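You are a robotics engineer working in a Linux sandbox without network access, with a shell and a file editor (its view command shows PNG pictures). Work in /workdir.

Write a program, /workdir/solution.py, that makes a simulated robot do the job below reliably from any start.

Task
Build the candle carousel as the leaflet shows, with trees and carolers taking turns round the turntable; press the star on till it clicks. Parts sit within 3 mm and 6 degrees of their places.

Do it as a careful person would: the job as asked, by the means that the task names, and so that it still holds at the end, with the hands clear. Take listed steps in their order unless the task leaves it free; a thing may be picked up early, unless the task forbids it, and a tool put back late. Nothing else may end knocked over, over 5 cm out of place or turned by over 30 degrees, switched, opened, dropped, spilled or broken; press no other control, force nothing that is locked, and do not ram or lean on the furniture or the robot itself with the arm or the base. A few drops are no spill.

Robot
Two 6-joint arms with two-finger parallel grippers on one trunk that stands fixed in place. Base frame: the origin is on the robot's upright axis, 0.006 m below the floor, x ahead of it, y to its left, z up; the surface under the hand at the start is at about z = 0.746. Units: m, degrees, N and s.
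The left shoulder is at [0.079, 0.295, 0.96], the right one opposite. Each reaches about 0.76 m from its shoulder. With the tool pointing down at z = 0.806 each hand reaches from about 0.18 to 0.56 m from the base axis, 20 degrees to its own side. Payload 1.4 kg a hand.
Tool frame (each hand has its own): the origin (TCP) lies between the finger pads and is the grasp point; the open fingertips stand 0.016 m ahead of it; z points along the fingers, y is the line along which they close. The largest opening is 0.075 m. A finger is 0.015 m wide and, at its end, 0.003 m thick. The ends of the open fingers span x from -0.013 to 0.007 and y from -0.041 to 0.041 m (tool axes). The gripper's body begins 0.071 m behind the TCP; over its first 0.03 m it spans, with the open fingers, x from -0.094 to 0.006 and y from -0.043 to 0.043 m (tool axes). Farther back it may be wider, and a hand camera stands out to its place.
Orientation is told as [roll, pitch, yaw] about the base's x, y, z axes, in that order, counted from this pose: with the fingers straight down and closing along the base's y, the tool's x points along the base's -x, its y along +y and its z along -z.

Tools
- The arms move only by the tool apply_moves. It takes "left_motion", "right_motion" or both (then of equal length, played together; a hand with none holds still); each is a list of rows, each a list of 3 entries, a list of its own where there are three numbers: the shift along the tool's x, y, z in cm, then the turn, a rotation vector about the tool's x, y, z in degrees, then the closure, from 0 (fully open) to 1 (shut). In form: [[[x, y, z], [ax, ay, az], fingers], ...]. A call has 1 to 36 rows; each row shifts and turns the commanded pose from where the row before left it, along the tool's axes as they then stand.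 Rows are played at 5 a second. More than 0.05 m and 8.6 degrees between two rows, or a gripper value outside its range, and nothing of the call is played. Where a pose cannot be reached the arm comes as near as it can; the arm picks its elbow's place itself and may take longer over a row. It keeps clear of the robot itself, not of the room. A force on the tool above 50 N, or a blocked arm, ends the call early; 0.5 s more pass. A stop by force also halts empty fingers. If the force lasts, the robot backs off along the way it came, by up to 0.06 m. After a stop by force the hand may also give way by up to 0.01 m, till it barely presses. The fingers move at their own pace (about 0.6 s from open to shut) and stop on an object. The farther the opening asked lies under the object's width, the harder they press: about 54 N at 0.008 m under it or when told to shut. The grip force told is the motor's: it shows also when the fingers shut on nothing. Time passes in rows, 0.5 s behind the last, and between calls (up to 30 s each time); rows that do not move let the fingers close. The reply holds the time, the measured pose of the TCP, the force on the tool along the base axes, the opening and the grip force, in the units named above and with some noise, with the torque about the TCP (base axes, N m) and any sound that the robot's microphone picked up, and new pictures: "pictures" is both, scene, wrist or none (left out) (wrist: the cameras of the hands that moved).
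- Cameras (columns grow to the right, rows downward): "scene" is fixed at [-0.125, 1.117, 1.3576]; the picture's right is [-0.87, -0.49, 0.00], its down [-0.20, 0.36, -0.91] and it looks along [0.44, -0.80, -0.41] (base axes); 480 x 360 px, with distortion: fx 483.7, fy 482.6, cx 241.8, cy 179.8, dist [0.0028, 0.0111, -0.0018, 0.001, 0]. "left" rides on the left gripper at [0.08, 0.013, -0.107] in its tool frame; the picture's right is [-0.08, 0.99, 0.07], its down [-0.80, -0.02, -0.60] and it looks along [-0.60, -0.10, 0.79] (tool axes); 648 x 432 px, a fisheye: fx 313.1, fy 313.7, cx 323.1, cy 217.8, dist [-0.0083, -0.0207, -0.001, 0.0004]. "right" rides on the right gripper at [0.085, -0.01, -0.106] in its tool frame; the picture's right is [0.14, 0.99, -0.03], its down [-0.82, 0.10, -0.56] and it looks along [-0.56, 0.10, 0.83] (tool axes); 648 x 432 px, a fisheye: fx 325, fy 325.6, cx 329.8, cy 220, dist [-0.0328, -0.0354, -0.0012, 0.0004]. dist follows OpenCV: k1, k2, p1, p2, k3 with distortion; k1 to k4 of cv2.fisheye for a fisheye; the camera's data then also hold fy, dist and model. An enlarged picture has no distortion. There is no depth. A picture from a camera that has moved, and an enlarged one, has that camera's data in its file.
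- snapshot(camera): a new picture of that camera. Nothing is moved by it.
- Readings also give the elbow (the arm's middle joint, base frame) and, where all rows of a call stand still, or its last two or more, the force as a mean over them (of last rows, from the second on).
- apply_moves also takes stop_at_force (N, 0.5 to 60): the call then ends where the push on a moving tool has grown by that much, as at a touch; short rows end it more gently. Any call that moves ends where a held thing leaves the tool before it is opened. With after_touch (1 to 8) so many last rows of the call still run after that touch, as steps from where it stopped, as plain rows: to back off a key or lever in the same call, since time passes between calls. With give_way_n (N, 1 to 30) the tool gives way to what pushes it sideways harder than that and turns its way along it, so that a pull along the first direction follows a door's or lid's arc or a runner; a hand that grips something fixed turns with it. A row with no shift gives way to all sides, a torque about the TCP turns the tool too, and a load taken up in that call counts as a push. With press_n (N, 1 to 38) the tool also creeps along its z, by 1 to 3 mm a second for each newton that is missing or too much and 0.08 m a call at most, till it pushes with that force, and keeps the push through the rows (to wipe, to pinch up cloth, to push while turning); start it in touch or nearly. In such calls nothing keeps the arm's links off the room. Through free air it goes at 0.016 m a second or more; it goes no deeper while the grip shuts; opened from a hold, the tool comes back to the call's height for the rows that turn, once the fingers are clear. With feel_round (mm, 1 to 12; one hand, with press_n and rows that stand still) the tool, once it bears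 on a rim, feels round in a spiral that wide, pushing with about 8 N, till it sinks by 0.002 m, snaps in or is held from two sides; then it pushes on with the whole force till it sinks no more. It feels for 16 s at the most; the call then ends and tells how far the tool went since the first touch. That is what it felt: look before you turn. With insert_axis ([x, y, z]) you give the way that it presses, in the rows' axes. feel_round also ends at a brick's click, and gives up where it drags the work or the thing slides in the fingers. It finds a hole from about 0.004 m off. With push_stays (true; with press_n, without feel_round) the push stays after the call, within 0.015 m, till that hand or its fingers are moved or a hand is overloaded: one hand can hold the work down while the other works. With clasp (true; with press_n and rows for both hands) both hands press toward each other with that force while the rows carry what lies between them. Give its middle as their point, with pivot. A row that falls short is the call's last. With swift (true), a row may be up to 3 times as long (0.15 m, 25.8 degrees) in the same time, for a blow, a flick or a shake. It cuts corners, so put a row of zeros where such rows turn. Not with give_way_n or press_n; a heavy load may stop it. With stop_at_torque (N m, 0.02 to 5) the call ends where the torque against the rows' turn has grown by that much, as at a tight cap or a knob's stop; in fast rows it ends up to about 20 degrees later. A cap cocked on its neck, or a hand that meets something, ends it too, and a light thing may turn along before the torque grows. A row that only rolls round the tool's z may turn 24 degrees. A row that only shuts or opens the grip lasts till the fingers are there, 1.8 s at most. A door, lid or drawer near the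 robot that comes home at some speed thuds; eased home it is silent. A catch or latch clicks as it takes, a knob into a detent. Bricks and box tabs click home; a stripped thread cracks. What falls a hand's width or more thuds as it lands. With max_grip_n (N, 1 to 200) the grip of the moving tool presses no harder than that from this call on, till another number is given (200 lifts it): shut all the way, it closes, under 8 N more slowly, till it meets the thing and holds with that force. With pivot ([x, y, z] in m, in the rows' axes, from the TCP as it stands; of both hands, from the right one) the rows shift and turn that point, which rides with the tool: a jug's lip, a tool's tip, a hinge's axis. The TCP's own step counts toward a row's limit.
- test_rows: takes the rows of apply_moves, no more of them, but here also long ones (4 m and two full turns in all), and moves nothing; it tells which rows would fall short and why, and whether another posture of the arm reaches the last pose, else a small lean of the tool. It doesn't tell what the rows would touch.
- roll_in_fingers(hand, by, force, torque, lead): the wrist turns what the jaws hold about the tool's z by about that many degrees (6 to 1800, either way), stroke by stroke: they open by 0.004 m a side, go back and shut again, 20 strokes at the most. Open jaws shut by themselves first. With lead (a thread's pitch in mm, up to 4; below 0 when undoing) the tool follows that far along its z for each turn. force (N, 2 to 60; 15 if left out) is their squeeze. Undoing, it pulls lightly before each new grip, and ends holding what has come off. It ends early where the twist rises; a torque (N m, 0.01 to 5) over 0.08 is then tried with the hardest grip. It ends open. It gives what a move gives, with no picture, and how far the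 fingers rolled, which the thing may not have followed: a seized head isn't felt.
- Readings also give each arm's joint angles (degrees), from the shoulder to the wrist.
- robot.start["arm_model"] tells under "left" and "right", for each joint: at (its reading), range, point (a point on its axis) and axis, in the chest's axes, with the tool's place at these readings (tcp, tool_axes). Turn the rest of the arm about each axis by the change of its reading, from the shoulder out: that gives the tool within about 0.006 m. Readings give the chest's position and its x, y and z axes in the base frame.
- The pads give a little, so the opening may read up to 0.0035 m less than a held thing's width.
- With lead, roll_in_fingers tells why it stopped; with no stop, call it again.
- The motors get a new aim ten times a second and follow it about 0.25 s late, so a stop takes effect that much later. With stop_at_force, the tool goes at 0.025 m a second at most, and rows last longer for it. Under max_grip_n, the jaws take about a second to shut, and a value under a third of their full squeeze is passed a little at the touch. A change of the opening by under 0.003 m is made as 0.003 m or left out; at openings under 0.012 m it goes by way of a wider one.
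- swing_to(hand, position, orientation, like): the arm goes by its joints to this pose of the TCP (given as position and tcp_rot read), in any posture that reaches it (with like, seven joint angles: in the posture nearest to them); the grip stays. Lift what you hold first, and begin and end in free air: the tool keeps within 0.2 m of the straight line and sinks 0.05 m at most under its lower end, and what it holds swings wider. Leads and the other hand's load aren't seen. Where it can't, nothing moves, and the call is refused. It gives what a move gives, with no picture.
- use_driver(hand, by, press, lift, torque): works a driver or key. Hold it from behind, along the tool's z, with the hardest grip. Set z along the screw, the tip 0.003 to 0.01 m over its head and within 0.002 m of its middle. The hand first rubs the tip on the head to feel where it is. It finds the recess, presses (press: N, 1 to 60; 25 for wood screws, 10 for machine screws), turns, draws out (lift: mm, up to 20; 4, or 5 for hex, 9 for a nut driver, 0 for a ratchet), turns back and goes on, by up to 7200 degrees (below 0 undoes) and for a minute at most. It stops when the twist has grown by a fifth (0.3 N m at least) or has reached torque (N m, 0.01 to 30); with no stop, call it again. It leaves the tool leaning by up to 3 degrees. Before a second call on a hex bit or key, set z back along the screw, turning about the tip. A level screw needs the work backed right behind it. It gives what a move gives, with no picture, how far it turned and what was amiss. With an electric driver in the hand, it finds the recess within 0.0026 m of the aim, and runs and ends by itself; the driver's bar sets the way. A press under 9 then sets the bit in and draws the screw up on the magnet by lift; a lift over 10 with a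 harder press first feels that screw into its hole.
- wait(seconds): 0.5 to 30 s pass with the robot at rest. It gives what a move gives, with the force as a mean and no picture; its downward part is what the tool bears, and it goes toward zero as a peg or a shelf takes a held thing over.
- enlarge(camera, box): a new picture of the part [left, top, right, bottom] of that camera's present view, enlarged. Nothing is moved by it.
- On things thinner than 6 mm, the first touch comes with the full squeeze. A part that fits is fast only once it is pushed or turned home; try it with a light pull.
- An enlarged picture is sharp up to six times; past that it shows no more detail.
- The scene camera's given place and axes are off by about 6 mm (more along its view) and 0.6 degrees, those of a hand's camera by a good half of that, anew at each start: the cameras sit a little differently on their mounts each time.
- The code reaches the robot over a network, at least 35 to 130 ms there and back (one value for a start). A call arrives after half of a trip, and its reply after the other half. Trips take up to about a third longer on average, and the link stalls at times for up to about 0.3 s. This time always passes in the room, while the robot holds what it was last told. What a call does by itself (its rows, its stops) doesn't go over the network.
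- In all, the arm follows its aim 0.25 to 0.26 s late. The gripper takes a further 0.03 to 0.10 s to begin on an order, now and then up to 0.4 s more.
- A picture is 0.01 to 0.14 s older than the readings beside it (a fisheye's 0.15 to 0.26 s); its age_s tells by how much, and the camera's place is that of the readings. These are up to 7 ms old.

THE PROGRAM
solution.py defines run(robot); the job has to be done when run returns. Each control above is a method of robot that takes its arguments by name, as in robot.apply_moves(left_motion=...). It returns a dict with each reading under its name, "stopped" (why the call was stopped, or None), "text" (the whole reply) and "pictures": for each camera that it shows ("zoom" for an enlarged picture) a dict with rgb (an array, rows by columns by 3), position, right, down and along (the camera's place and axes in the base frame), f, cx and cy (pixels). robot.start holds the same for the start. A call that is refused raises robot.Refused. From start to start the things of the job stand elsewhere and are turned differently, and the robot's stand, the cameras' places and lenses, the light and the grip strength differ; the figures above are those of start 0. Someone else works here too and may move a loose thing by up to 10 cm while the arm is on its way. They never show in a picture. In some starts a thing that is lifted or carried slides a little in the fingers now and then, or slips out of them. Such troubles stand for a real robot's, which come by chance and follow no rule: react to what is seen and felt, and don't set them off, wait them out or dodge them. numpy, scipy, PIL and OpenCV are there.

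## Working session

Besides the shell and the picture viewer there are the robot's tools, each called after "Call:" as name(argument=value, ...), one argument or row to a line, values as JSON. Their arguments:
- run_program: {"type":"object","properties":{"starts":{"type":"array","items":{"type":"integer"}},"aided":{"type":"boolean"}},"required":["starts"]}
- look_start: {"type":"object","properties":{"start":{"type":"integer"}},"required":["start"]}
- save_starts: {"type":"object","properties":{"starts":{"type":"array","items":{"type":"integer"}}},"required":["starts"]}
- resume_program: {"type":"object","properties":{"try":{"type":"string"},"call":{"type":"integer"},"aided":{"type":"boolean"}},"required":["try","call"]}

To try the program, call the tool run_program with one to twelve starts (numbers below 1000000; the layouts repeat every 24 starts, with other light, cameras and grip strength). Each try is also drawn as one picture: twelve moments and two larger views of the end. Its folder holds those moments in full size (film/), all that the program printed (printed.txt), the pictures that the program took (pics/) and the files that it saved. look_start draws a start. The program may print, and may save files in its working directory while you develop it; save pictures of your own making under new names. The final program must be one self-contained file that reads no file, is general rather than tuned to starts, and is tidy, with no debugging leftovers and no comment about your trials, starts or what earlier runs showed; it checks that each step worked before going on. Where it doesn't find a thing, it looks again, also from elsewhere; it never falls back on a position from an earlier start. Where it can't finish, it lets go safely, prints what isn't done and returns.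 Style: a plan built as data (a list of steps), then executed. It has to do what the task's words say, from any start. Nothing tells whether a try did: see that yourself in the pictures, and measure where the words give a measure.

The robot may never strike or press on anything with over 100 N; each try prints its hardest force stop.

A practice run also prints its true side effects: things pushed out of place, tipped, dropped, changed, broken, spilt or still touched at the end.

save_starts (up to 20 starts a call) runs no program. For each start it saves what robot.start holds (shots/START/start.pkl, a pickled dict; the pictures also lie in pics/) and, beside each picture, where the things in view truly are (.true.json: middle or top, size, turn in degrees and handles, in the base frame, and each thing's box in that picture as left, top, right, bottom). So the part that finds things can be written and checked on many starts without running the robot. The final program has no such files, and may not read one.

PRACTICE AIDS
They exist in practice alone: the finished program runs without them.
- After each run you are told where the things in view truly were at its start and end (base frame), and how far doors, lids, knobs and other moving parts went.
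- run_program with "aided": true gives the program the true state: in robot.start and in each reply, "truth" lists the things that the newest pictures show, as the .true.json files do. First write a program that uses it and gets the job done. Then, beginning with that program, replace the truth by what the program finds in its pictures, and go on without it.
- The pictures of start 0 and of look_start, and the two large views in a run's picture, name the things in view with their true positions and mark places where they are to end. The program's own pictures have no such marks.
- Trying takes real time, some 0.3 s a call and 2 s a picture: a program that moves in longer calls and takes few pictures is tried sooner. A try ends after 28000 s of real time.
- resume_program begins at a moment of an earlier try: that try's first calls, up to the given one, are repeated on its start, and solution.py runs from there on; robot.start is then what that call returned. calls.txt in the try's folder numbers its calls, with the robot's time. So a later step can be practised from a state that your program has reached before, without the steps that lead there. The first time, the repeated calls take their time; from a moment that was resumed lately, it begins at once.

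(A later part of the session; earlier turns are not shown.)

```bash
cd /workdir && cat src/f_arms.py src/g_finding.py
```

```text
# ---------------------------------------------------------------- the arms

WIDEST = 0.075
FINGER = np.array([[16, -5.3, 0, 3], [-8.2, -26.8, 0.6, 6.7], [-55, -66, 3.6, 25.7], [-66, -96, 3.6, 28]])
HAND_BALLS = np.array([(x, y, -80, 17) for x in (-4, -24, -44, -64, -84) for y in (-33, -11, 11, 33)]
                      + [(-44, 0, z, 36) for z in (-105, -135, -165, -195)]
                      + [(x, 0, -115, 13) for x in (0, 15, 30, 45, 60)]) * MM
LINK_BALLS = {0: [(0, 0, -60, 50), (10, 0, 0, 55)],
              1: [(0, 0, 55, 45), (0, 0, 110, 42), (0, 0, 160, 42), (0, 0, 210, 45), (0, 0, 264, 55)],
              2: [(x, 0, 60, 45) for x in (45, 95, 145, 195, 245)],
              3: [(40, 0, -20, 40), (68, 0, -74, 48)]}
PALM = box((-98, 10), (-70, 70), (-100, -60))
SHELF = Body(None, [box((-80, 160), (-432, 432), (798, 862))])
STIFFNESS = np.array([80, 80, 80, 10, 10, 10])
FRICTION = np.array([0.12, 0.28, 0.26, 0.2, 0.14, 0.18]) * DEG
BACKLASH = np.array([0.14, 0, 0, 0, 0.07, 0.1]) * DEG
USUAL_ERRORS = np.array([0, 0, 0, 0, 0, 0, 0.8, 0.15]) * DEG
ERROR_SPREAD = np.array([0.5, 0.6, 0.8, 2.2, 2, 1.5, 0.4, 0.15]) * DEG


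@lru_cache(64)
def finger_solids(opening_mm):
    """The fingers' three pieces each; the rows of FINGER are z, rear x, inner y and outer y."""
    return [Block([(x, side * (opening_mm / 2 + y), z) for z, rear, *faces in rows for x in (rear, 6.5) for y in faces])
            for rows in zip(FINGER, FINGER[1:]) for side in (-1, 1)]


@lru_cache(64)
def finger_balls(opening_mm):
    balls = []
    for z in (13.5, 8, 2, -5, -13, -22, -33, -46, -62):
        rear, inner, outer = (np.interp(-z, -FINGER[:, 0], column) for column in FINGER.T[1:])
        radius = (outer - inner) / 2 + 0.8
        for x in np.linspace(rear + 0.7 * radius, 6.5 - 0.7 * radius, int((6.5 - rear) / (radius + 5)) + 1):
            balls += [(x, side * (opening_mm + inner + outer) / 2, z, radius) for side in (-1, 1)]
    return np.array(balls) * MM


def gripper(tool, opening):
    return Body(None, finger_solids(round(opening / MM, 1)) + [PALM], parent=tool)


class Arm:
    """One arm: its readings, its commands, and where its tool truly is.

    Joint angles are true ones unless they are called the motors'.
    """

    def __init__(self, robot, hand):
        self.robot, self.hand = robot, hand
        self.errors, self.drift = USUAL_ERRORS.copy(), np.zeros(6)
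        self.held, self.heard = None, ""
        self.rubbing, self.play_taken, self.trim = np.zeros((3, 6))
        self.motors = self.motors_in(robot.start)
        self.read(robot.start)
        self.aim, self.asked_opening = self.motors, self.opening
        self.mount = inverse(tool_pose(hand, self.motors)) @ camera_pose(robot.start["pictures"][hand])

    def wake(self):
        """Give the arm an aim that is known exactly, for all later rows to count from."""
        for shift in np.array([(0, 0, -8), (0, 0, 10), (15, 0, -20), (-15, 0, -30)]) * MM:
            position = self.robot.start[f"{self.hand}_position"] + shift
            with suppress(self.robot.Refused):
                self.read(self.robot.swing_to(hand=self.hand, position=position.tolist(), orientation=[0, 0, 0]))
                self.aim = joints_for(self.hand, pose(position, FINGERS_DOWN))[0]
                break

    def slack(self, motors):
        """What the true joint angles have over the motors': offsets and the wrist's droop."""
        result = np.zeros_like(motors) + self.errors[:6] + self.drift
        result[..., 3] -= self.errors[6] * np.sin(motors[..., 1:4].sum(-1))
        result[..., 4] -= self.errors[7] * np.tanh(motors[..., 4] / 0.15)
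        return result

    def motors_in(self, reply):
        axes = Rotation.from_euler("xyz", reply[f"{self.hand}_tcp_rot"], degrees=True).as_matrix() @ FINGERS_DOWN
        return joints_for(self.hand, pose(reply[f"{self.hand}_position"], axes))[0]

    def note_motors(self, motors):
        self.play_taken = np.clip(self.play_taken + motors - self.motors, -BACKLASH, BACKLASH)
        self.motors = motors

    def read(self, reply):
        self.note_motors(self.motors_in(reply))
        self.opening = reply[f"{self.hand}_opening"]
        self.force = np.array(reply[f"{self.hand}_contact_force"])
        self.refresh()

    def refresh(self):
        self.joints = self.motors + self.slack(self.motors) - self.play_taken
        self.tool = Frame(tool_pose(self.hand, self.joints))
        if self.held:
            self.held.parent = self.tool

    def trust_tool(self):
        """Take the tool's frame, as a fit has left it, to be true."""
        joints = joints_for(self.hand, self.tool.world)[0]
        self.drift, self.joints = self.drift + joints - self.joints, joints

    def solve(self, tools):
        """Joint angles for tool poses, and the room (rad) that is left to the end of the arm's range."""
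        joints, stretch = joints_for(self.hand, tools)
        motors = joints - self.slack(joints)
        room = np.minimum(motors - JOINT_RANGE[:, 0], JOINT_RANGE[:, 1] - motors).min(-1)
        return joints, np.minimum(room, stretch)

    def hand_balls(self, opening):
        camera = np.r_[place(self.mount, [0, 0, -0.012]), 0.026]
        return np.r_[finger_balls(round(opening / MM)), HAND_BALLS, [camera]]

    def balls(self, joints, opening, links=(2, 3), load=None):
        """Centres and radii of balls round the hand, these links, and points of a load in the tool's frame."""
        frames = forward(self.hand, joints)
        sets = [(6, self.hand_balls(opening))] + [(k, np.array(LINK_BALLS[k]) * MM) for k in links]
        if load is not None:
            sets.append((6, np.c_[load, np.full(len(load), 2 * MM)]))
        centres = np.concatenate([place(frames[..., k, :, :], balls[:, :3]) for k, balls in sets], -2)
        return centres, np.concatenate([balls[:, 3] for _, balls in sets])

    def own_gap(self, joints):
        """How far the fingertips and the camera stay from the arm's own foot and upper arm."""
        frames = forward(self.hand, joints)
        tips = place(frames[..., 6, :, :], [self.mount[:3, 3], (0, 0.03, 0), (0, -0.03, 0)])
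        gaps = []
        for k in (0, 1):
            balls = np.array(LINK_BALLS[k]) * MM
            centres = place(frames[..., k, :, :], balls[:, :3])
            gaps.append((norm(tips[..., None, :] - centres[..., None, :, :]) - balls[:, 3]).min((-1, -2)))
        return np.minimum(*gaps) - 0.03

    def bulk(self, joints=None, opening=None):
        joints = self.joints if joints is None else joints
        return Body(None, [Balls(*self.balls(joints, opening or self.opening, LINK_BALLS))])

    def outlook(self, tool):
        """A stand-in for the picture that the camera takes with the open hand at this frame."""
        return Picture(self.robot.start["pictures"][self.hand], Frame(self.mount, tool), [gripper(tool, WIDEST), SHELF])

    def picture(self, points=None):
        """A picture from the hand's camera; with points, an enlarged one that just takes them in."""
        whole = self.outlook(self.tool)
        if points is None:
            data = self.robot.snapshot(camera=self.hand)["pictures"][self.hand]
        else:
            pixels = np.clip(whole.pixels(points), 0, whole.size)
            side = int(np.clip(np.ptp(pixels, axis=0).max() + 30, 108, 360))
            corner = np.clip((pixels.max(0) + pixels.min(0) - side) / 2, 0, whole.size - 1 - side).astype(int)
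            window = [*corner.tolist(), *(corner + side).tolist()]
            data = self.robot.enlarge(camera=self.hand, box=window)["pictures"]["zoom"]
        return Picture(data, whole.camera, [gripper(self.tool, self.opening), SHELF])

    def play(self, aims, **options):
        """Send the motors to these joint angles, one row each."""
        tools = tool_pose(self.hand, np.r_[[self.aim], aims])
        closure = float(np.clip(1 - self.asked_opening / WIDEST, 0, 1))
        rows = [[(100 * step[:3, 3]).tolist(), (turn_of(step[:3, :3]) / DEG).tolist(), closure]
                for step in inverse(tools[:-1]) @ tools[1:]]
        for first in range(0, len(rows), 36):
            reply = self.robot.apply_moves(**{f"{self.hand}_motion": rows[first:first + 36]}, **options)
            for aim in aims[first:first + 36]:
                rubbing = np.clip(self.rubbing + aim - self.aim, -FRICTION, FRICTION)
                self.note_motors(self.motors + (aim - rubbing) - (self.aim - self.rubbing))
                self.aim, self.rubbing = aim, rubbing
            self.read(reply)
            self.heard += reply["text"]
            if reply["stopped"]:
                self.aim = self.motors
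                raise Trouble(f"the {self.hand} arm was stopped: {reply['stopped']}")

    def follow(self, *legs, speed=0.22, rest=0):
        """Go along legs of motor angles, each begun and ended gently."""
        aims = [self.aim]
        for leg in legs:
            corners = np.r_[aims[-1:], np.atleast_2d(leg)]
            fine = np.concatenate([np.linspace(a, b, 12) for a, b in zip(corners, corners[1:])])
            tools = tool_pose(self.hand, fine)
            steps = inverse(tools[:-1]) @ tools[1:]
            rows = np.maximum(norm(steps[:, :3, 3]), 0.31 * norm(turn_of(steps[:, :3, :3]))) / (speed / 5)
            rows = np.r_[0, np.cumsum(rows + 1e-9)]
            shares = np.r_[0.45, np.ones(int(np.ceil(max(rows[-1] - 0.9, 0)))), 0.45]
            marks = np.cumsum(shares) * rows[-1] / shares.sum()
            aims += list(np.stack([np.interp(marks, rows, column) for column in fine.T], 1))
        self.play(np.array(aims[1:] + aims[-1:] * rest))

    def motors_for(self, joints):
        return joints - self.slack(joints - self.slack(joints))

    def go(self, *stations, speed=0.22):
        self.drift, self.trim = np.zeros((2, 6))
        self.follow(*self.motors_for(np.array(stations)), speed=speed, rest=1)

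    def glide(self, goal, speed=0.06):
        """Take the tool along a straight line to a pose."""
        twist = twist_between(self.tool.world, goal)
        tools = np.array([nudged(self.tool.world, share * twist) for share in np.linspace(0.125, 1, 8)])
        self.follow(self.motors_for(self.solve(tools)[0]) + self.trim, speed=speed, rest=1)

    def miss(self, goal, points):
        """How far points of the tool are from where they would be at the goal; heights count half."""
        return norm((place(goal, points) - place(self.tool.world, points)) * [1, 1, 0.5]).max()

    def home_in(self, goal, points=(0, 0, 0), tolerance=0.8 * MM, tries=5):
        """Trim the aim till these points of the tool are where they would be at the goal."""
        joints = self.solve(goal)[0]
        for _ in range(tries):
            if self.miss(goal, points) < tolerance:
                break
            self.trim = self.trim + 0.6 * (joints - self.joints)
            self.play(np.array([self.motors_for(joints) + self.trim] * 2))

    def relax(self):
        """Stop pushing on what the hand touches."""
        self.trim = np.zeros(6)
        self.follow(self.motors, speed=0.06)

    def give(self, force, point):
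        """How far the joints' springs have to be wound up to exert a force at a point."""
        return jacobian(self.hand, self.joints, point)[:3].T @ force / STIFFNESS

    def set_fingers(self, opening, **options):
        self.asked_opening = opening
        self.play(self.aim[None], **options)


# ---------------------------------------------------------------- finding things

FAINTLY_SEEN = 0.36
CLEARLY_SEEN, BARELY_SEEN = 0.75, 0.45


def paint_score(pictures, marks, poses, scale):
    """How well the pictures show a part's colours at each of these poses."""
    result = np.zeros(len(poses))
    for mark in marks:
        for sign, spots in ((1, mark.inside * MM * scale), (-1, mark.outside * MM * scale)):
            amount, seen = 0, 0.15 * max(len(spots), 1)
            for picture in pictures:
                side = unit(np.cross(poses[:, :3, 2], picture.camera.position - poses[:, :3, 3]))
                steps = np.stack([np.cross(side, poses[:, :3, 2]), side], 1)
                values, weights = picture.sample(mark.colour, place(poses, spots[:, :3]) + spots[:, 3:] @ steps)
                amount, seen = amount + values.sum(1), seen + weights.sum(1)
            result += sign * amount / seen
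    return result / len(marks)


def spot_base(picture, base):
    """Put the base where a picture of a roughly known camera shows it; gives the share of its edges seen."""
    x, y, z = grid(np.arange(0.25, 0.75, 0.008), np.arange(-0.35, 0.35, 0.008), base.position[2:])
    spots = np.c_[x, y, z]
    best = (0.99 * FAINTLY_SEEN, base.world)
    for k in peaks(spots, paint_score([picture], BASE.marks, pose(spots), base.scale), 0.06, 3):
        trials = []
        for yaw in np.arange(0, 90, 9) * DEG:
            base.world = pose(spots[k]) @ spun(yaw)
            fit = Fit([picture], [base], {base: leeway(base, (0.02, 0.02, 0), 0)}).seek(picture, [base], 20 * MM)
            trials.append((fit.score, base.world))
        for _, base.world in sorted(trials, key=lambda trial: -trial[0])[:3]:
            fit = Fit([picture], [base], {base: leeway(base, 12 * MM, 3 * DEG)})
            fit.settle(8 * MM, 6 * MM, 4 * MM, 3 * MM, 2 * MM, 2 * MM)
            best = max(best, (fit.support(base), base.world), key=lambda trial: trial[0])
        if best[0] > 0.55:
            break
    base.world = best[1]
    return best[0]


@lru_cache(None)
def resting_poses(kind, lean):
    """The poses of a part that rests on a level top at this lean, with the middle of its first mark over the origin."""
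    spins = np.arange(0, kind.period, 90 * DEG if kind is STAR else 7.5 * DEG) if kind in (STAR, CROSS) else [0]
    yaw, spin = grid(np.arange(0, 360 if lean else 1, 15) * DEG, spins)
    poses = spun(yaw) @ pitched(lean) @ spun(spin)
    key = place(poses, kind.marks[0].inside[:, :3]).mean(1) * MM
    lowest = place(poses, Body(kind, kind.solids).corners)[..., 2].min(1)
    return shifted(poses, -np.c_[key[:, :2], lowest]), key[0, 2] - lowest[0]


def likely_poses(pictures, kind, lean, spots, scale, count):
    """A few poses for each of the places whose colours are most like those of a part."""
    rests, height = resting_poses(kind, lean)
    front = kind.marks[0].inside[0, 3] * MM * np.cos(lean)
    amount, seen = np.sum([p.sample(kind.marks[0].colour, spots + height * scale * UP
                                    + front * unit((p.camera.position - spots) * [1, 1, 0])) for p in pictures], 0)
    share = amount / (seen + 0.6)
    best = np.argsort(-share)[:min(15000 // len(rests), (share > 0.15).sum())]
    poses = (pose(spots[best])[:, None] @ rests).reshape(-1, 4, 4)
    scores = paint_score(pictures, kind.marks, poses, scale)
    middles, found = place(poses, kind.solids[0].middle[None])[:, 0], []
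    for k in peaks(middles, np.where(scores > 0.15, scores, -np.inf), 0.025 if lean else 0.014, count):
        near = np.flatnonzero((norm(middles - middles[k]) < 0.025) & (scores > scores[k] - 0.2))
        apart = 0.3 if kind is TURNTABLE else 0.7
        found += list(poses[near[peaks(poses[near, :3, 2], scores[near], apart, 4)] if lean else [k]])
    return found


def share_in_sight(picture, body, others=()):
    corners = place(body.world, body.corners[::1 + len(body.corners) // 40] * body.scale)
    return picture.shows(corners, [other for other in others if other is not body]).mean()


class Sighting:
    """A resting part fitted to pictures whose cameras may each be a little off. Its merit is about 1 if it is real."""

    def __init__(self, pictures, body, others=(), reach=7 * MM):
        pictures = [p for p in pictures if p.grain(body.position) < 1.9 * MM and share_in_sight(p, body, others) > 0.3]
        upright = lean_of(body.world) < 8 * DEG and body.kind is not TURNTABLE
        angles = np.array([1, 1, 10 * (len(body.solids) > 1)] if upright else [5, 5, 10]) * DEG
        loose = {body: leeway(body, (8 * MM, 8 * MM, 3 * MM), angles, body.middle)}
        loose.update({picture.camera: leeway(picture.camera, 0.2 * reach, reach / 1.5) for picture in pictures})
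        mounts = [picture.camera.local for picture in pictures]
        fit = Fit(pictures, [body], loose, others)
        for picture in pictures:
            fit.seek(picture, [body], reach)
        fit.settle(0.55 * reach, 0.4 * reach).try_spins(body).settle(3 * MM, 2 * MM, 1.5 * MM)
        colour = paint_score(pictures, body.kind.marks, body.world[None], body.scale)[0]
        counts = [len(trace.points) for trace in fit.traces]
        edges = [trace.picture.edge_score(trace.pixels, trace.normals, 0) @ rarity(trace.normals) for trace in fit.traces]
        self.merit = np.dot(edges, counts) / (sum(counts) + 8) / body.kind.contrast * np.sqrt(ramp(colour, 0, 0.7))
        if body.kind in (SPINDLE, CANDLE) and not upright:
            self.merit *= 0.8
        self.body, self.mounts = body, {picture: picture.camera.local for picture in pictures}
        for picture, mount in zip(pictures, mounts):
            picture.camera.local = mount

    def adopt(self):
        for picture, mount in self.mounts.items():
            picture.camera.local = mount
        return self.body


def find_rack(pictures, spots, scale):
    poses = (pose(spots[::11])[:, None] @ spun(np.arange(-36, 37, 4) * DEG)).reshape(-1, 4, 4)
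    scores = paint_score(pictures, RACK.marks, poses, scale)
    guesses = poses[peaks(place(poses, [(0.1, 0.1, 0), (-0.1, -0.1, 0)]).reshape(-1, 6), scores, 0.02, 5)]
    best = max((Sighting(pictures, Body(RACK, RACK.solids, scale, guess), reach=16 * MM) for guess in guesses),
               key=lambda each: each.merit)
    return [best.adopt()] if best.merit > BARELY_SEEN else []


def overlap(body, other):
    """Whether two bodies reach well into each other."""
    small, large = sorted((body, other), key=lambda each: np.ptp(each.corners, axis=0).max())
    core = small.middle + np.outer((-10 * MM, 0, 10 * MM), small.world[:3, 2])
    return large.distance(core, np.ones(3)).min() < 3 * MM


def find_parts(pictures, wanted, known, spots, scale):
    """Look for the wanted kinds of parts over these spots; gives a sighting for each one found."""
    wanted, parts, found = list(wanted), [body for body in known if body.kind is not RACK], []
    for picture in pictures:
        picture.blank(parts)
    singly = [pictures] + [[picture] for picture in pictures[-6:]]
    for groups, fallen, least in (([pictures], (0,), CLEARLY_SEEN), ([pictures], (0, 1), CLEARLY_SEEN),
                                  (singly, (0, 1), BARELY_SEEN)):
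        for kind in dict.fromkeys(wanted):
            guesses = [guess for group in groups for lean in np.unique(np.multiply(fallen, kind.fallen)) for guess
                       in likely_poses(group, kind, lean, spots, scale, wanted.count(kind) + 2 * (group is pictures))]
            sightings = [Sighting(pictures, Body(kind, kind.solids, scale, guess), known + parts) for guess in guesses]
            for sighting in sorted(sightings, key=lambda each: -each.merit):
                if sighting.merit > least and kind in wanted and not any(overlap(sighting.body, b) for b in parts):
                    wanted.remove(kind)
                    parts.append(sighting.adopt())
                    found.append(sighting)
            for picture in pictures:
                picture.blank(parts)
    return found
```

```bash
cd /workdir && cat src/h_planning.py src/i_bench.py
```

```text
# ---------------------------------------------------------------- room to move

WIDE_BERTH = 0.04
TRAVEL_GAP = 0.027
JOINT_PACE = np.array([1.6, 1.4, 1.1, 1.1, 1.2, 1.3])


class NoWay(Trouble):
    """An arm cannot get there."""


def travel_time(a, b):
    return norm((a - b) * JOINT_PACE)


class Space:
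    """What an arm has to keep clear of."""

    def __init__(self, arm, floor, bodies):
        self.arm, self.floor = arm, floor
        self.bodies = [(body, *body.bounds()) for body in bodies]

    def gaps(self, centres, radii, limit=WIDE_BERTH):
        """The least distance, up to limit, of each set of balls from the bodies."""
        x, y, z = points = np.ascontiguousarray(centres.reshape(-1, 3).T)
        radii = np.broadcast_to(radii, centres.shape[:-1]).ravel()
        free = np.minimum(radii + limit, z - self.floor)
        for body, low, high in self.bodies:
            near = np.flatnonzero((z - free < high[2]) & (y + free > low[1]) & (y - free < high[1]))
            near = near[(x[near] + free[near] > low[0]) & (x[near] - free[near] < high[0])]
            if len(near):
                free[near] = body.distance(points[:, near].T, free[near])
        return (free - radii).reshape(centres.shape[:-1]).min(-1)

    def clearance(self, joints, opening, limit=WIDE_BERTH, load=None):
        """The arm's least gap in each posture; load gives points of a held part in the tool's frame."""
        return np.minimum(self.gaps(*self.arm.balls(joints, opening, load=load), limit), self.arm.own_gap(joints))

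    def route(self, goal, opening, load=None):
        """Stations on a clear way from where the arm is to the goal."""
        ends = np.array([self.arm.joints, goal])
        end_gaps = self.clearance(ends, opening, TRAVEL_GAP, load)

        def clear(path):
            needed = (end_gaps - 2 * MM + 0.04 * travel_time(path[:, None], ends)).min(1)
            return self.clearance(path, opening, TRAVEL_GAP, load) >= np.minimum(needed, TRAVEL_GAP - MM)

        random = np.random.default_rng(0)
        shares = np.clip(random.uniform(-0.5, 1.5, (240, 1)) + random.normal(0, 0.25, (240, 6)), 0, 1)
        lift, bend = random.uniform(0, 0.7, 240), random.uniform(-1.2, 0.6, 240)
        nodes = ends[0] + shares * (goal - ends[0])
        nodes[:, 1:4] += lift[:, None] * np.c_[-np.ones(240), -bend, 1 + bend]
        nodes = nodes[self.arm.solve(tool_pose(self.arm.hand, nodes))[1] > 0]
        nodes = np.r_[ends, nodes[clear(nodes)]]
        costs, checked = travel_time(nodes[:, None], nodes) + 0.3, set()
        for _ in range(150):
            before = dijkstra(costs, indices=0, return_predecessors=True)[1]
            stations = [1]
            while stations[0] > 0:
                stations.insert(0, before[stations[0]])
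            if stations[0] < 0:
                break
            for a, b in sorted(set(zip(stations, stations[1:])) - checked):
                if not clear(np.linspace(nodes[a], nodes[b], int(35 * travel_time(nodes[a], nodes[b])) + 3)).all():
                    alike = np.outer(*(np.exp(-travel_time(nodes, nodes[k]) / 0.2) for k in (a, b)))
                    costs += 0.5 * alike
                    costs[a, b] = np.inf
                    break
                checked.add((a, b))
            else:
                return nodes[stations[1:]]
        raise NoWay(f"the {self.arm.hand} arm has no clear way")

    def viewpoints(self, target, distances):
        """Clear postures in which the camera has a target beside the fingers."""
        yaw, tilt, distance = grid(np.arange(-180, 180, 15) * DEG, np.arange(-10, 71, 10) * DEG, distances)
        tools = hand_pose(target, yaw, tilt)
        tools = tools @ pose(-place(self.arm.mount, np.outer(distance, unit([0, -0.3, 1]))))
        joints, room = self.arm.solve(tools)
        good = np.flatnonzero(room > 0.06)
        good = good[self.clearance(joints[good], WIDEST) > 0.03]
        return joints[good]


# ---------------------------------------------------------------- grips

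SPINS = np.arange(0, 360, 15) * DEG
STAND_OFF = 75 * MM
FINGER_ROOM = 11 * MM


class Grips:
    """The ways to hold a kind of part: for each style and each spin round its axis, the tool's pose in its frame."""

    def __init__(self, kind, scale):
        hold, reach, tilt = grid(range(len(kind.holds)), (5 * MM, 11.5 * MM), np.arange(-96, 97, 8) * DEG)
        heights, widths = (np.array(kind.holds) * MM * scale)[hold].T
        tools = hand_pose(np.outer(heights, UP), 0.0, tilt) @ pose(np.outer(reach, -UP) + (MM, 0, 0))
        self.kind, self.tools, self.width = kind, spun(SPINS) @ tools[:, None], widths.max()
        self.body = Body(kind, kind.solids, scale)
        balls = np.r_[finger_balls(round(self.width / MM) + 6), HAND_BALLS + (0, 0, 0, 5 * MM)]
        own_gaps = Space(None, -1, [self.body]).gaps(place(self.tools, balls[:, :3]), balls[:, 3])
        self.costs = (0.2 * hold + 60 * reach + 0.4 * tilt ** 2)[:, None] + np.where(own_gaps > MM, 0, np.inf)

    def costs_at(self, space, frame, lift, allowed=True):
        """What it costs to come to each grip of the part at a pose, and to lift it from there."""
        lying = lean_of(frame) > 45 * DEG
        tools = shifted(frame, 3.5 * MM * UP * lying) @ self.tools
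        stations = [tools @ pose(-UP * share * STAND_OFF) for share in (0, 1, 0.2, 0.45, 0.7)]
        stations += [shifted(tools, share * lift * UP) for share in (0.4, 1)]
        joints, room = space.arm.solve(np.array(stations))
        gaps = np.where((room.min(0) > 0.03) & np.isfinite(self.costs) & allowed, 15 * MM, 0)
        for posture, spare in zip(joints, np.array([0, 6, 0, 1, 3, 0, 2]) * MM):
            still = gaps > 0
            if still.any():
                clear = space.clearance(posture[still], self.width + FINGER_ROOM, 15 * MM + spare)
                gaps[still] = np.minimum(gaps[still], clear - spare)
        costs = (5 * MM / (gaps + MM)) ** 2 + 0.08 / np.maximum(room.min(0), 0.01)
        return np.where(gaps > 0, costs + 0.3 * joints[0, ..., 4] ** 2 + 0.05 * joints[0, ..., 5] ** 2, np.inf)


grips_for = lru_cache(None)(Grips)


def spins_apart(spacing):
    """For each spin, the spins that differ from it by a multiple of spacing; 0 stands for any."""
    step = max(1, round(spacing / SPINS[1]))
    return (np.arange(len(SPINS))[:, None] + np.arange(0, len(SPINS), step)) % len(SPINS)


# ---------------------------------------------------------------- getting to know the bench

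ROUND_THE_BASE = [box((125, 900), (-900, 900), (0, 170), spun(angle)) for angle in np.arange(4) * 90 * DEG]
LEAFLET = [Block([(x, y, z) for y in (-340, 340) for x, z in ((135, 0), (600, 0), (190, 300), (600, 300))])]


class Bench:
    """The arms and all that is known about the things on the table."""

    def __init__(self, robot):
        self.arms = [Arm(robot, hand) for hand in HANDS]
        self.table, self.scale, self.zone = 0.74, 1.0, pose()
        self.base = Body(BASE, BASE.solids, local=pose((0.48, 0, self.table)))
        self.things, self.boards = [], np.zeros((0, 3))
        self.keep_out = [Body(None, [box((0, 1000), (-800, 800), (700, 915))])]

    def other(self, arm):
        return self.arms[arm is self.arms[0]]

    def built(self):
        """The base and what has been put on it."""
        return [thing for thing in self.things if self.base in thing.chain()]

    def loose(self):
        return [thing for thing in self.things if thing.parent is None and thing.kind in KIT]

    def space(self, arm, without=(), alone=False, also=()):
        bodies = [thing for thing in self.things if thing not in without and thing is not arm.held] + list(also)
        return Space(arm, self.table, bodies + self.keep_out + [SHELF] + ([] if alone else [self.other(arm).bulk()]))

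    def picture(self, arm, points=None):
        picture, other = arm.picture(points), self.other(arm)
        picture.screens += [other.bulk(), gripper(other.tool, other.opening)]
        return picture

    def spots(self, spacing):
        """Places on the table where parts may be."""
        x, y = grid(np.arange(-0.3, 0.12, spacing), np.arange(-0.55, 0.55, spacing))
        return place(self.zone, np.c_[x, y, 0 * x])

    def travel(self, arm, goal, without=()):
        load = None if arm.held is None else place(arm.held.local, arm.held.skeleton())
        stations = self.space(arm, without).route(goal, max(arm.opening, arm.asked_opening), load)
        arm.go(*stations, speed=0.22 if load is None else 0.16)

    def travel_with_priority(self, arm, goals):
        """Go to the first of these postures; the other arm makes way for all of them."""
        other = self.other(arm)
        load = None if arm.held is None else place(arm.held.local, arm.held.skeleton())
        if Space(arm, 0, [other.bulk()]).gaps(*arm.balls(goals, WIDEST, load=load)).min() > 30 * MM:
            with suppress(NoWay):
                return self.travel(arm, goals[0])
        self.stand_by(other)
        return self.travel(arm, goals[0])

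    def stand_by(self, arm, opening=WIDEST):
        side = np.sign(SHOULDER[arm.hand][1])
        goal = arm.solve(hand_pose((0.34, side * 0.3, 1.01), -side * 35 * DEG, 20 * DEG))[0]
        if travel_time(goal, arm.joints) > 0.1:
            self.travel(arm, goal)
        if arm.held is None and arm.asked_opening != opening:
            arm.set_fingers(opening)

    def take_view(self, arm, target, distances, rate, also=()):
        """Take an arm to the view of a target that is rated best."""
        joints = self.space(arm, also=also).viewpoints(target, distances)
        merits = np.array([rate(arm.outlook(Frame(tool)), posture)
                           for posture, tool in zip(joints, tool_pose(arm.hand, joints))])
        for k in np.argsort(0.15 * travel_time(joints, arm.joints) - merits)[:6]:
            with suppress(NoWay):
                self.travel(arm, joints[k])
                return arm.set_fingers(WIDEST) if arm.asked_opening < WIDEST else None
        raise NoWay(f"the {arm.hand} arm has no place to look from")

    def view_from_elsewhere(self, arm, target, earlier):
        """Take the arm to a view of the target in a posture that differs from the earlier ones."""
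        def rate(outlook, posture):
            way = outlook.camera.position - target
            novelty = min([2.2] + [travel_time(posture, before) for before in earlier])
            return novelty + 4 * outlook.shows(around, [blocker]).mean() + 5 * min(unit(way)[2], 0.7) - 4 * norm(way)

        blocker, around = self.other(arm).bulk(), target + np.r_[ring_of(6, 0.07), [0 * UP]]
        self.take_view(arm, target, np.arange(0.2, 0.5, 0.04), rate)

    def find_mount(self, arm):
        """Find where the camera sits by the look of the fingers."""
        picture = arm.picture(place(arm.tool.world, np.array([(0, -45, 35), (0, 45, 35), (6, 0, -50)]) * MM))
        fingers = Body(None, picture.screens[0].solids[:4], parent=arm.tool)
        picture.screens = []
        fit = Fit([picture], [fingers], {picture.camera: leeway(picture.camera, 3.5 * MM, 0.3 * DEG)})
        fit.seek(picture, [fingers], 9 * MM).settle(4 * MM, 3 * MM, 2 * MM, 1 * MM, 0.5 * MM)
        if fit.support(fingers) > 0.3:
            arm.mount = picture.camera.local
        return fit.support(fingers)

    def sight_base(self, arm, reach):
        """The base's pose in the camera's frame, as if of nominal size, or None."""
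        base = Body(BASE, BASE.solids, self.scale, self.base.world)
        picture = arm.picture(base.point(ring_of(8, 125) + 15 * UP))
        fit = Fit([picture], [base], {base: leeway(base, 10 * MM, 3 * DEG)}, [self.other(arm).bulk()])
        fit.seek(picture, [base], reach).settle(6 * MM, 4 * MM, 3 * MM, 2 * MM, MM, MM)
        if fit.support(base) > 0.45:
            seen = inverse(picture.camera.world) @ base.world
            return arm, arm.motors - arm.play_taken, pose(seen[:3, 3] / self.scale, seen[:3, :3])
        return None

    def calibrate(self, sightings, mounts):
        """Find the joints' errors, the kit's size and the base's place that explain the sightings."""
        def adopt(values):
            for arm, mount, own in zip(self.arms, mounts, values[5:].reshape(2, -1)):
                arm.errors = USUAL_ERRORS + own[:8] * ERROR_SPREAD
                arm.mount = nudged(pose(), own[8:] * np.repeat([0.6 * MM, 0.35 * DEG], 3)) @ mount
            self.scale = self.base.scale = 1 + 0.05 * values[4]
            self.table = 0.74 + 0.012 * values[2]
            self.base.world = pose((*values[:2], self.table)) @ spun(10 * values[3])

        def misfit(values):
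            adopt(values)
            twists = []
            for arm, motors, seen in sightings:
                camera = tool_pose(arm.hand, motors + arm.slack(motors)) @ arm.mount
                base = camera @ pose(seen[:3, 3] * self.scale, seen[:3, :3])
                twists += [(base[:3, 3] - self.base.position) / MM, base[:2, 2] / (0.25 * DEG),
                           [wrap(yaw_of(base) - 10 * values[3], BASE.period) / (0.25 * DEG)]]
            return np.concatenate(twists + [values])

        guess = np.r_[self.base.position[:2], 0, yaw_of(self.base.world) / 10, np.zeros(29)]
        result = least_squares(misfit, guess, method="lm", max_nfev=4 * 34)
        adopt(result.x)
        for arm in self.arms:
            arm.refresh()
        return result.fun

    def get_bearings(self):
        """Find the base, and learn from views of it where the hands and their cameras truly are."""
        for arm in self.arms:
            arm.wake()
        for arm in self.arms:
            self.stand_by(arm, 0.03)
        for arm in self.arms:
            self.find_mount(arm)
        mounts, sightings = [arm.mount for arm in self.arms], []
        for arm in self.arms[::-1]:
            self.stand_by(self.other(arm))
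            postures, count = [], 0
            while count < 5:
                if len(postures) > 10:
                    raise Trouble("the base was not found")
                if postures:
                    aside = np.array([0.03, 0.13 * (-1) ** len(postures), 0]) * (count < 3)
                    self.view_from_elsewhere(arm, self.base.position + aside, postures)
                postures.append(arm.joints)
                if not count and spot_base(arm.picture(), self.base) < FAINTLY_SEEN:
                    continue
                sighting = self.sight_base(arm, 30 * MM)
                if sighting:
                    count += 1
                    sightings.append(sighting)
                    self.calibrate(sightings, mounts)
                if count > 2:
                    self.zone = pose(self.base.position) @ spun(wrap(yaw_of(self.base.world), BASE.period))
                    self.keep_out = [Body(None, solids, local=self.zone) for solids in (LEAFLET, ROUND_THE_BASE)]
                    self.things = [self.base]
        self.base.world = self.zone

    def find_base_again(self):
        """Find the base anew; what is on it goes with it."""
        base, postures = self.base, []
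        for arm in self.arms * 2:
            probe = Body(BASE, BASE.solids, self.scale, pose((*base.position[:2], self.table)))
            self.stand_by(self.other(arm))
            self.view_from_elsewhere(arm, probe.position, postures)
            postures.append(arm.joints)
            if spot_base(self.picture(arm), probe) >= FAINTLY_SEEN:
                yaw = yaw_of(base.world) + wrap(yaw_of(probe.world) - yaw_of(base.world), BASE.period)
                base.world = pose((*probe.position[:2], self.table)) @ spun(yaw)
                picture = self.picture(arm, base.point(octagon(110)))
                loose = {base: leeway(base, (8 * MM, 8 * MM, 0), (0, 0, 3 * DEG)), arm.tool: leeway(arm.tool, MM, 0.3 * DEG)}
                fit = Fit([picture], [base], loose, self.things).seek(picture, [base], 15 * MM)
                if fit.settle(6 * MM, 4 * MM, 3 * MM, 2 * MM, MM).support(base) > 0.45:
                    return
        raise Trouble("the base was not found")

    def look_over(self, points, pictures):
        """Add the picture that adds most to what the earlier ones show of these points."""
        def quality(picture):
            ways = picture.camera.position - points
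            steepness = ramp(unit(ways)[:, 2], 0.3, 0.6) * (1 - 0.5 * ramp(unit(ways)[:, 2], 0.9, 1))
            return picture.shows(points, blockers) * ramp(norm(ways), 0.6, 0.25) * steepness, unit(ways)

        def rate(outlook, _):
            worth, ways = quality(outlook)
            for before, old_ways in earlier:
                worth = worth * (1 - before * ramp(norm(ways - old_ways), 0.7, 0))
            return 8 * np.average(worth, weights=need * near)

        blockers = [thing for thing in self.things if thing.kind is not RACK]
        earlier = [quality(picture) for picture in pictures]
        need = np.prod([np.ones(len(points))] + [1 - 0.7 * worth for worth, _ in earlier], 0)
        close = np.exp(-(cdist(points, points) / 0.2) ** 2)
        near = close[np.argmax(close @ need)]
        target = np.average(points, 0, need * near)
        for arm in sorted(self.arms, key=lambda each: norm(SHOULDER[each.hand] - target)):
            if self.other(arm).bulk().distance(target + 0.15 * UP[None], np.ones(1)) < 0.15:
                self.stand_by(self.other(arm))
            with suppress(NoWay):
                self.take_view(arm, target, (0.25, 0.31, 0.38), rate)
                return pictures.append(self.picture(arm))
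        raise NoWay("there is no place to look from")

    def missing(self):
        kinds = [thing.kind for thing in self.things]
        return [kind for kind, count in KIT.items() for _ in range(count - kinds.count(kind))]

    def take_stock(self):
        """Look the table over till every part has been found."""
        pictures, spots = [], self.spots(3 * MM)
        sides = place(self.zone, np.c_[tuple(grid(np.arange(-0.24, 0.07, 0.06), np.arange(-0.45, 0.46, 0.06), (0.02, 0.09)))])
        across = place(inverse(self.zone), sides)[:, 1]
        for side in [across > 0.1] * 4 + [across < -0.1] * 2:
            self.look_over(sides[side], pictures)
        for least in np.linspace(CLEARLY_SEEN, BARELY_SEEN, 7):
            if not any(thing.kind is RACK for thing in self.things):
                self.things += find_rack(pictures, spots, self.scale)
            sightings = find_parts(pictures, self.missing(), self.things, spots + 4 * MM * UP, self.scale)
            self.things += [sighting.body for sighting in sightings if sighting.merit > least]
            note("stock", len(pictures), [(s.body.kind.name, round(s.merit, 2)) for s in sightings if s.merit < .8 or least < .75], len(self.missing()))
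            if not self.missing():
                break
            doubtful = [sighting.body.middle for sighting in sightings if sighting.merit <= least]
            if doubtful:
                self.look_over(np.concatenate([middle + ring_of(4, 0.02) + UP * z for middle in doubtful for z in (0, 0.03)]), pictures)
            if len(doubtful) < len(self.missing()):
                self.look_over(sides, pictures)
        else:
            raise Trouble(f"the {self.missing()[0].name} was not found")
        del self.keep_out[1:]
        spots = self.spots(8 * MM)
        amount, seen = np.sum([picture.sample("warm", spots) for picture in pictures], 0)
        self.boards = spots[(amount > 0.75 * seen) & (norm(spots - self.base.position) > 0.125)]

    def look_at(self, arm, part):
        """Learn from close by where the hand is among the things, and just how a part lies."""
        whole = self.picture(arm)
        near = [thing for thing in self.things if norm(thing.middle - part.middle) < 0.25
                and share_in_sight(whole, thing, self.things) > 0.2]
        if part not in near:
            raise Trouble(f"the {part.kind.name} is out of sight")
        loose = {thing: leeway(thing, 1.5 * MM, 0) for thing in near if thing.parent is None and thing.kind is not RACK}
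        fit = Fit([whole], near, {arm.tool: leeway(arm.tool, 4 * MM, 0.6 * DEG), **loose}, self.things)
        before = arm.tool.world
        fit.seek(whole, near, 14 * MM).settle(4 * MM, 3 * MM, 2 * MM, 1.5 * MM)
        arm.trust_tool()
        close = self.picture(arm, place(part.world, part.corners * part.scale))
        upright = lean_of(part.world) < 8 * DEG and part.kind not in (TURNTABLE, CROSS, FAN)
        angles = np.array([0.7, 0.7, 5 * bool(part.kind.period)] if upright else [4, 4, 5]) * DEG
        was = part.world
        fit = Fit([close], [part], {part: leeway(part, (3 * MM, 3 * MM, 2 * MM), angles, part.middle)}, self.things)
        fit.seek(close, [part], 7 * MM).settle(3 * MM, 2 * MM, 1.5 * MM, MM, 0.7 * MM)
        note("look", part.kind.name, "tool", twist_between(before, arm.tool.world) / UNITS, "part", twist_between(was, part.world) / UNITS, fit.support(part))
        if fit.support(part) < 0.3:
            raise Trouble(f"the {part.kind.name} is not where it was")
```

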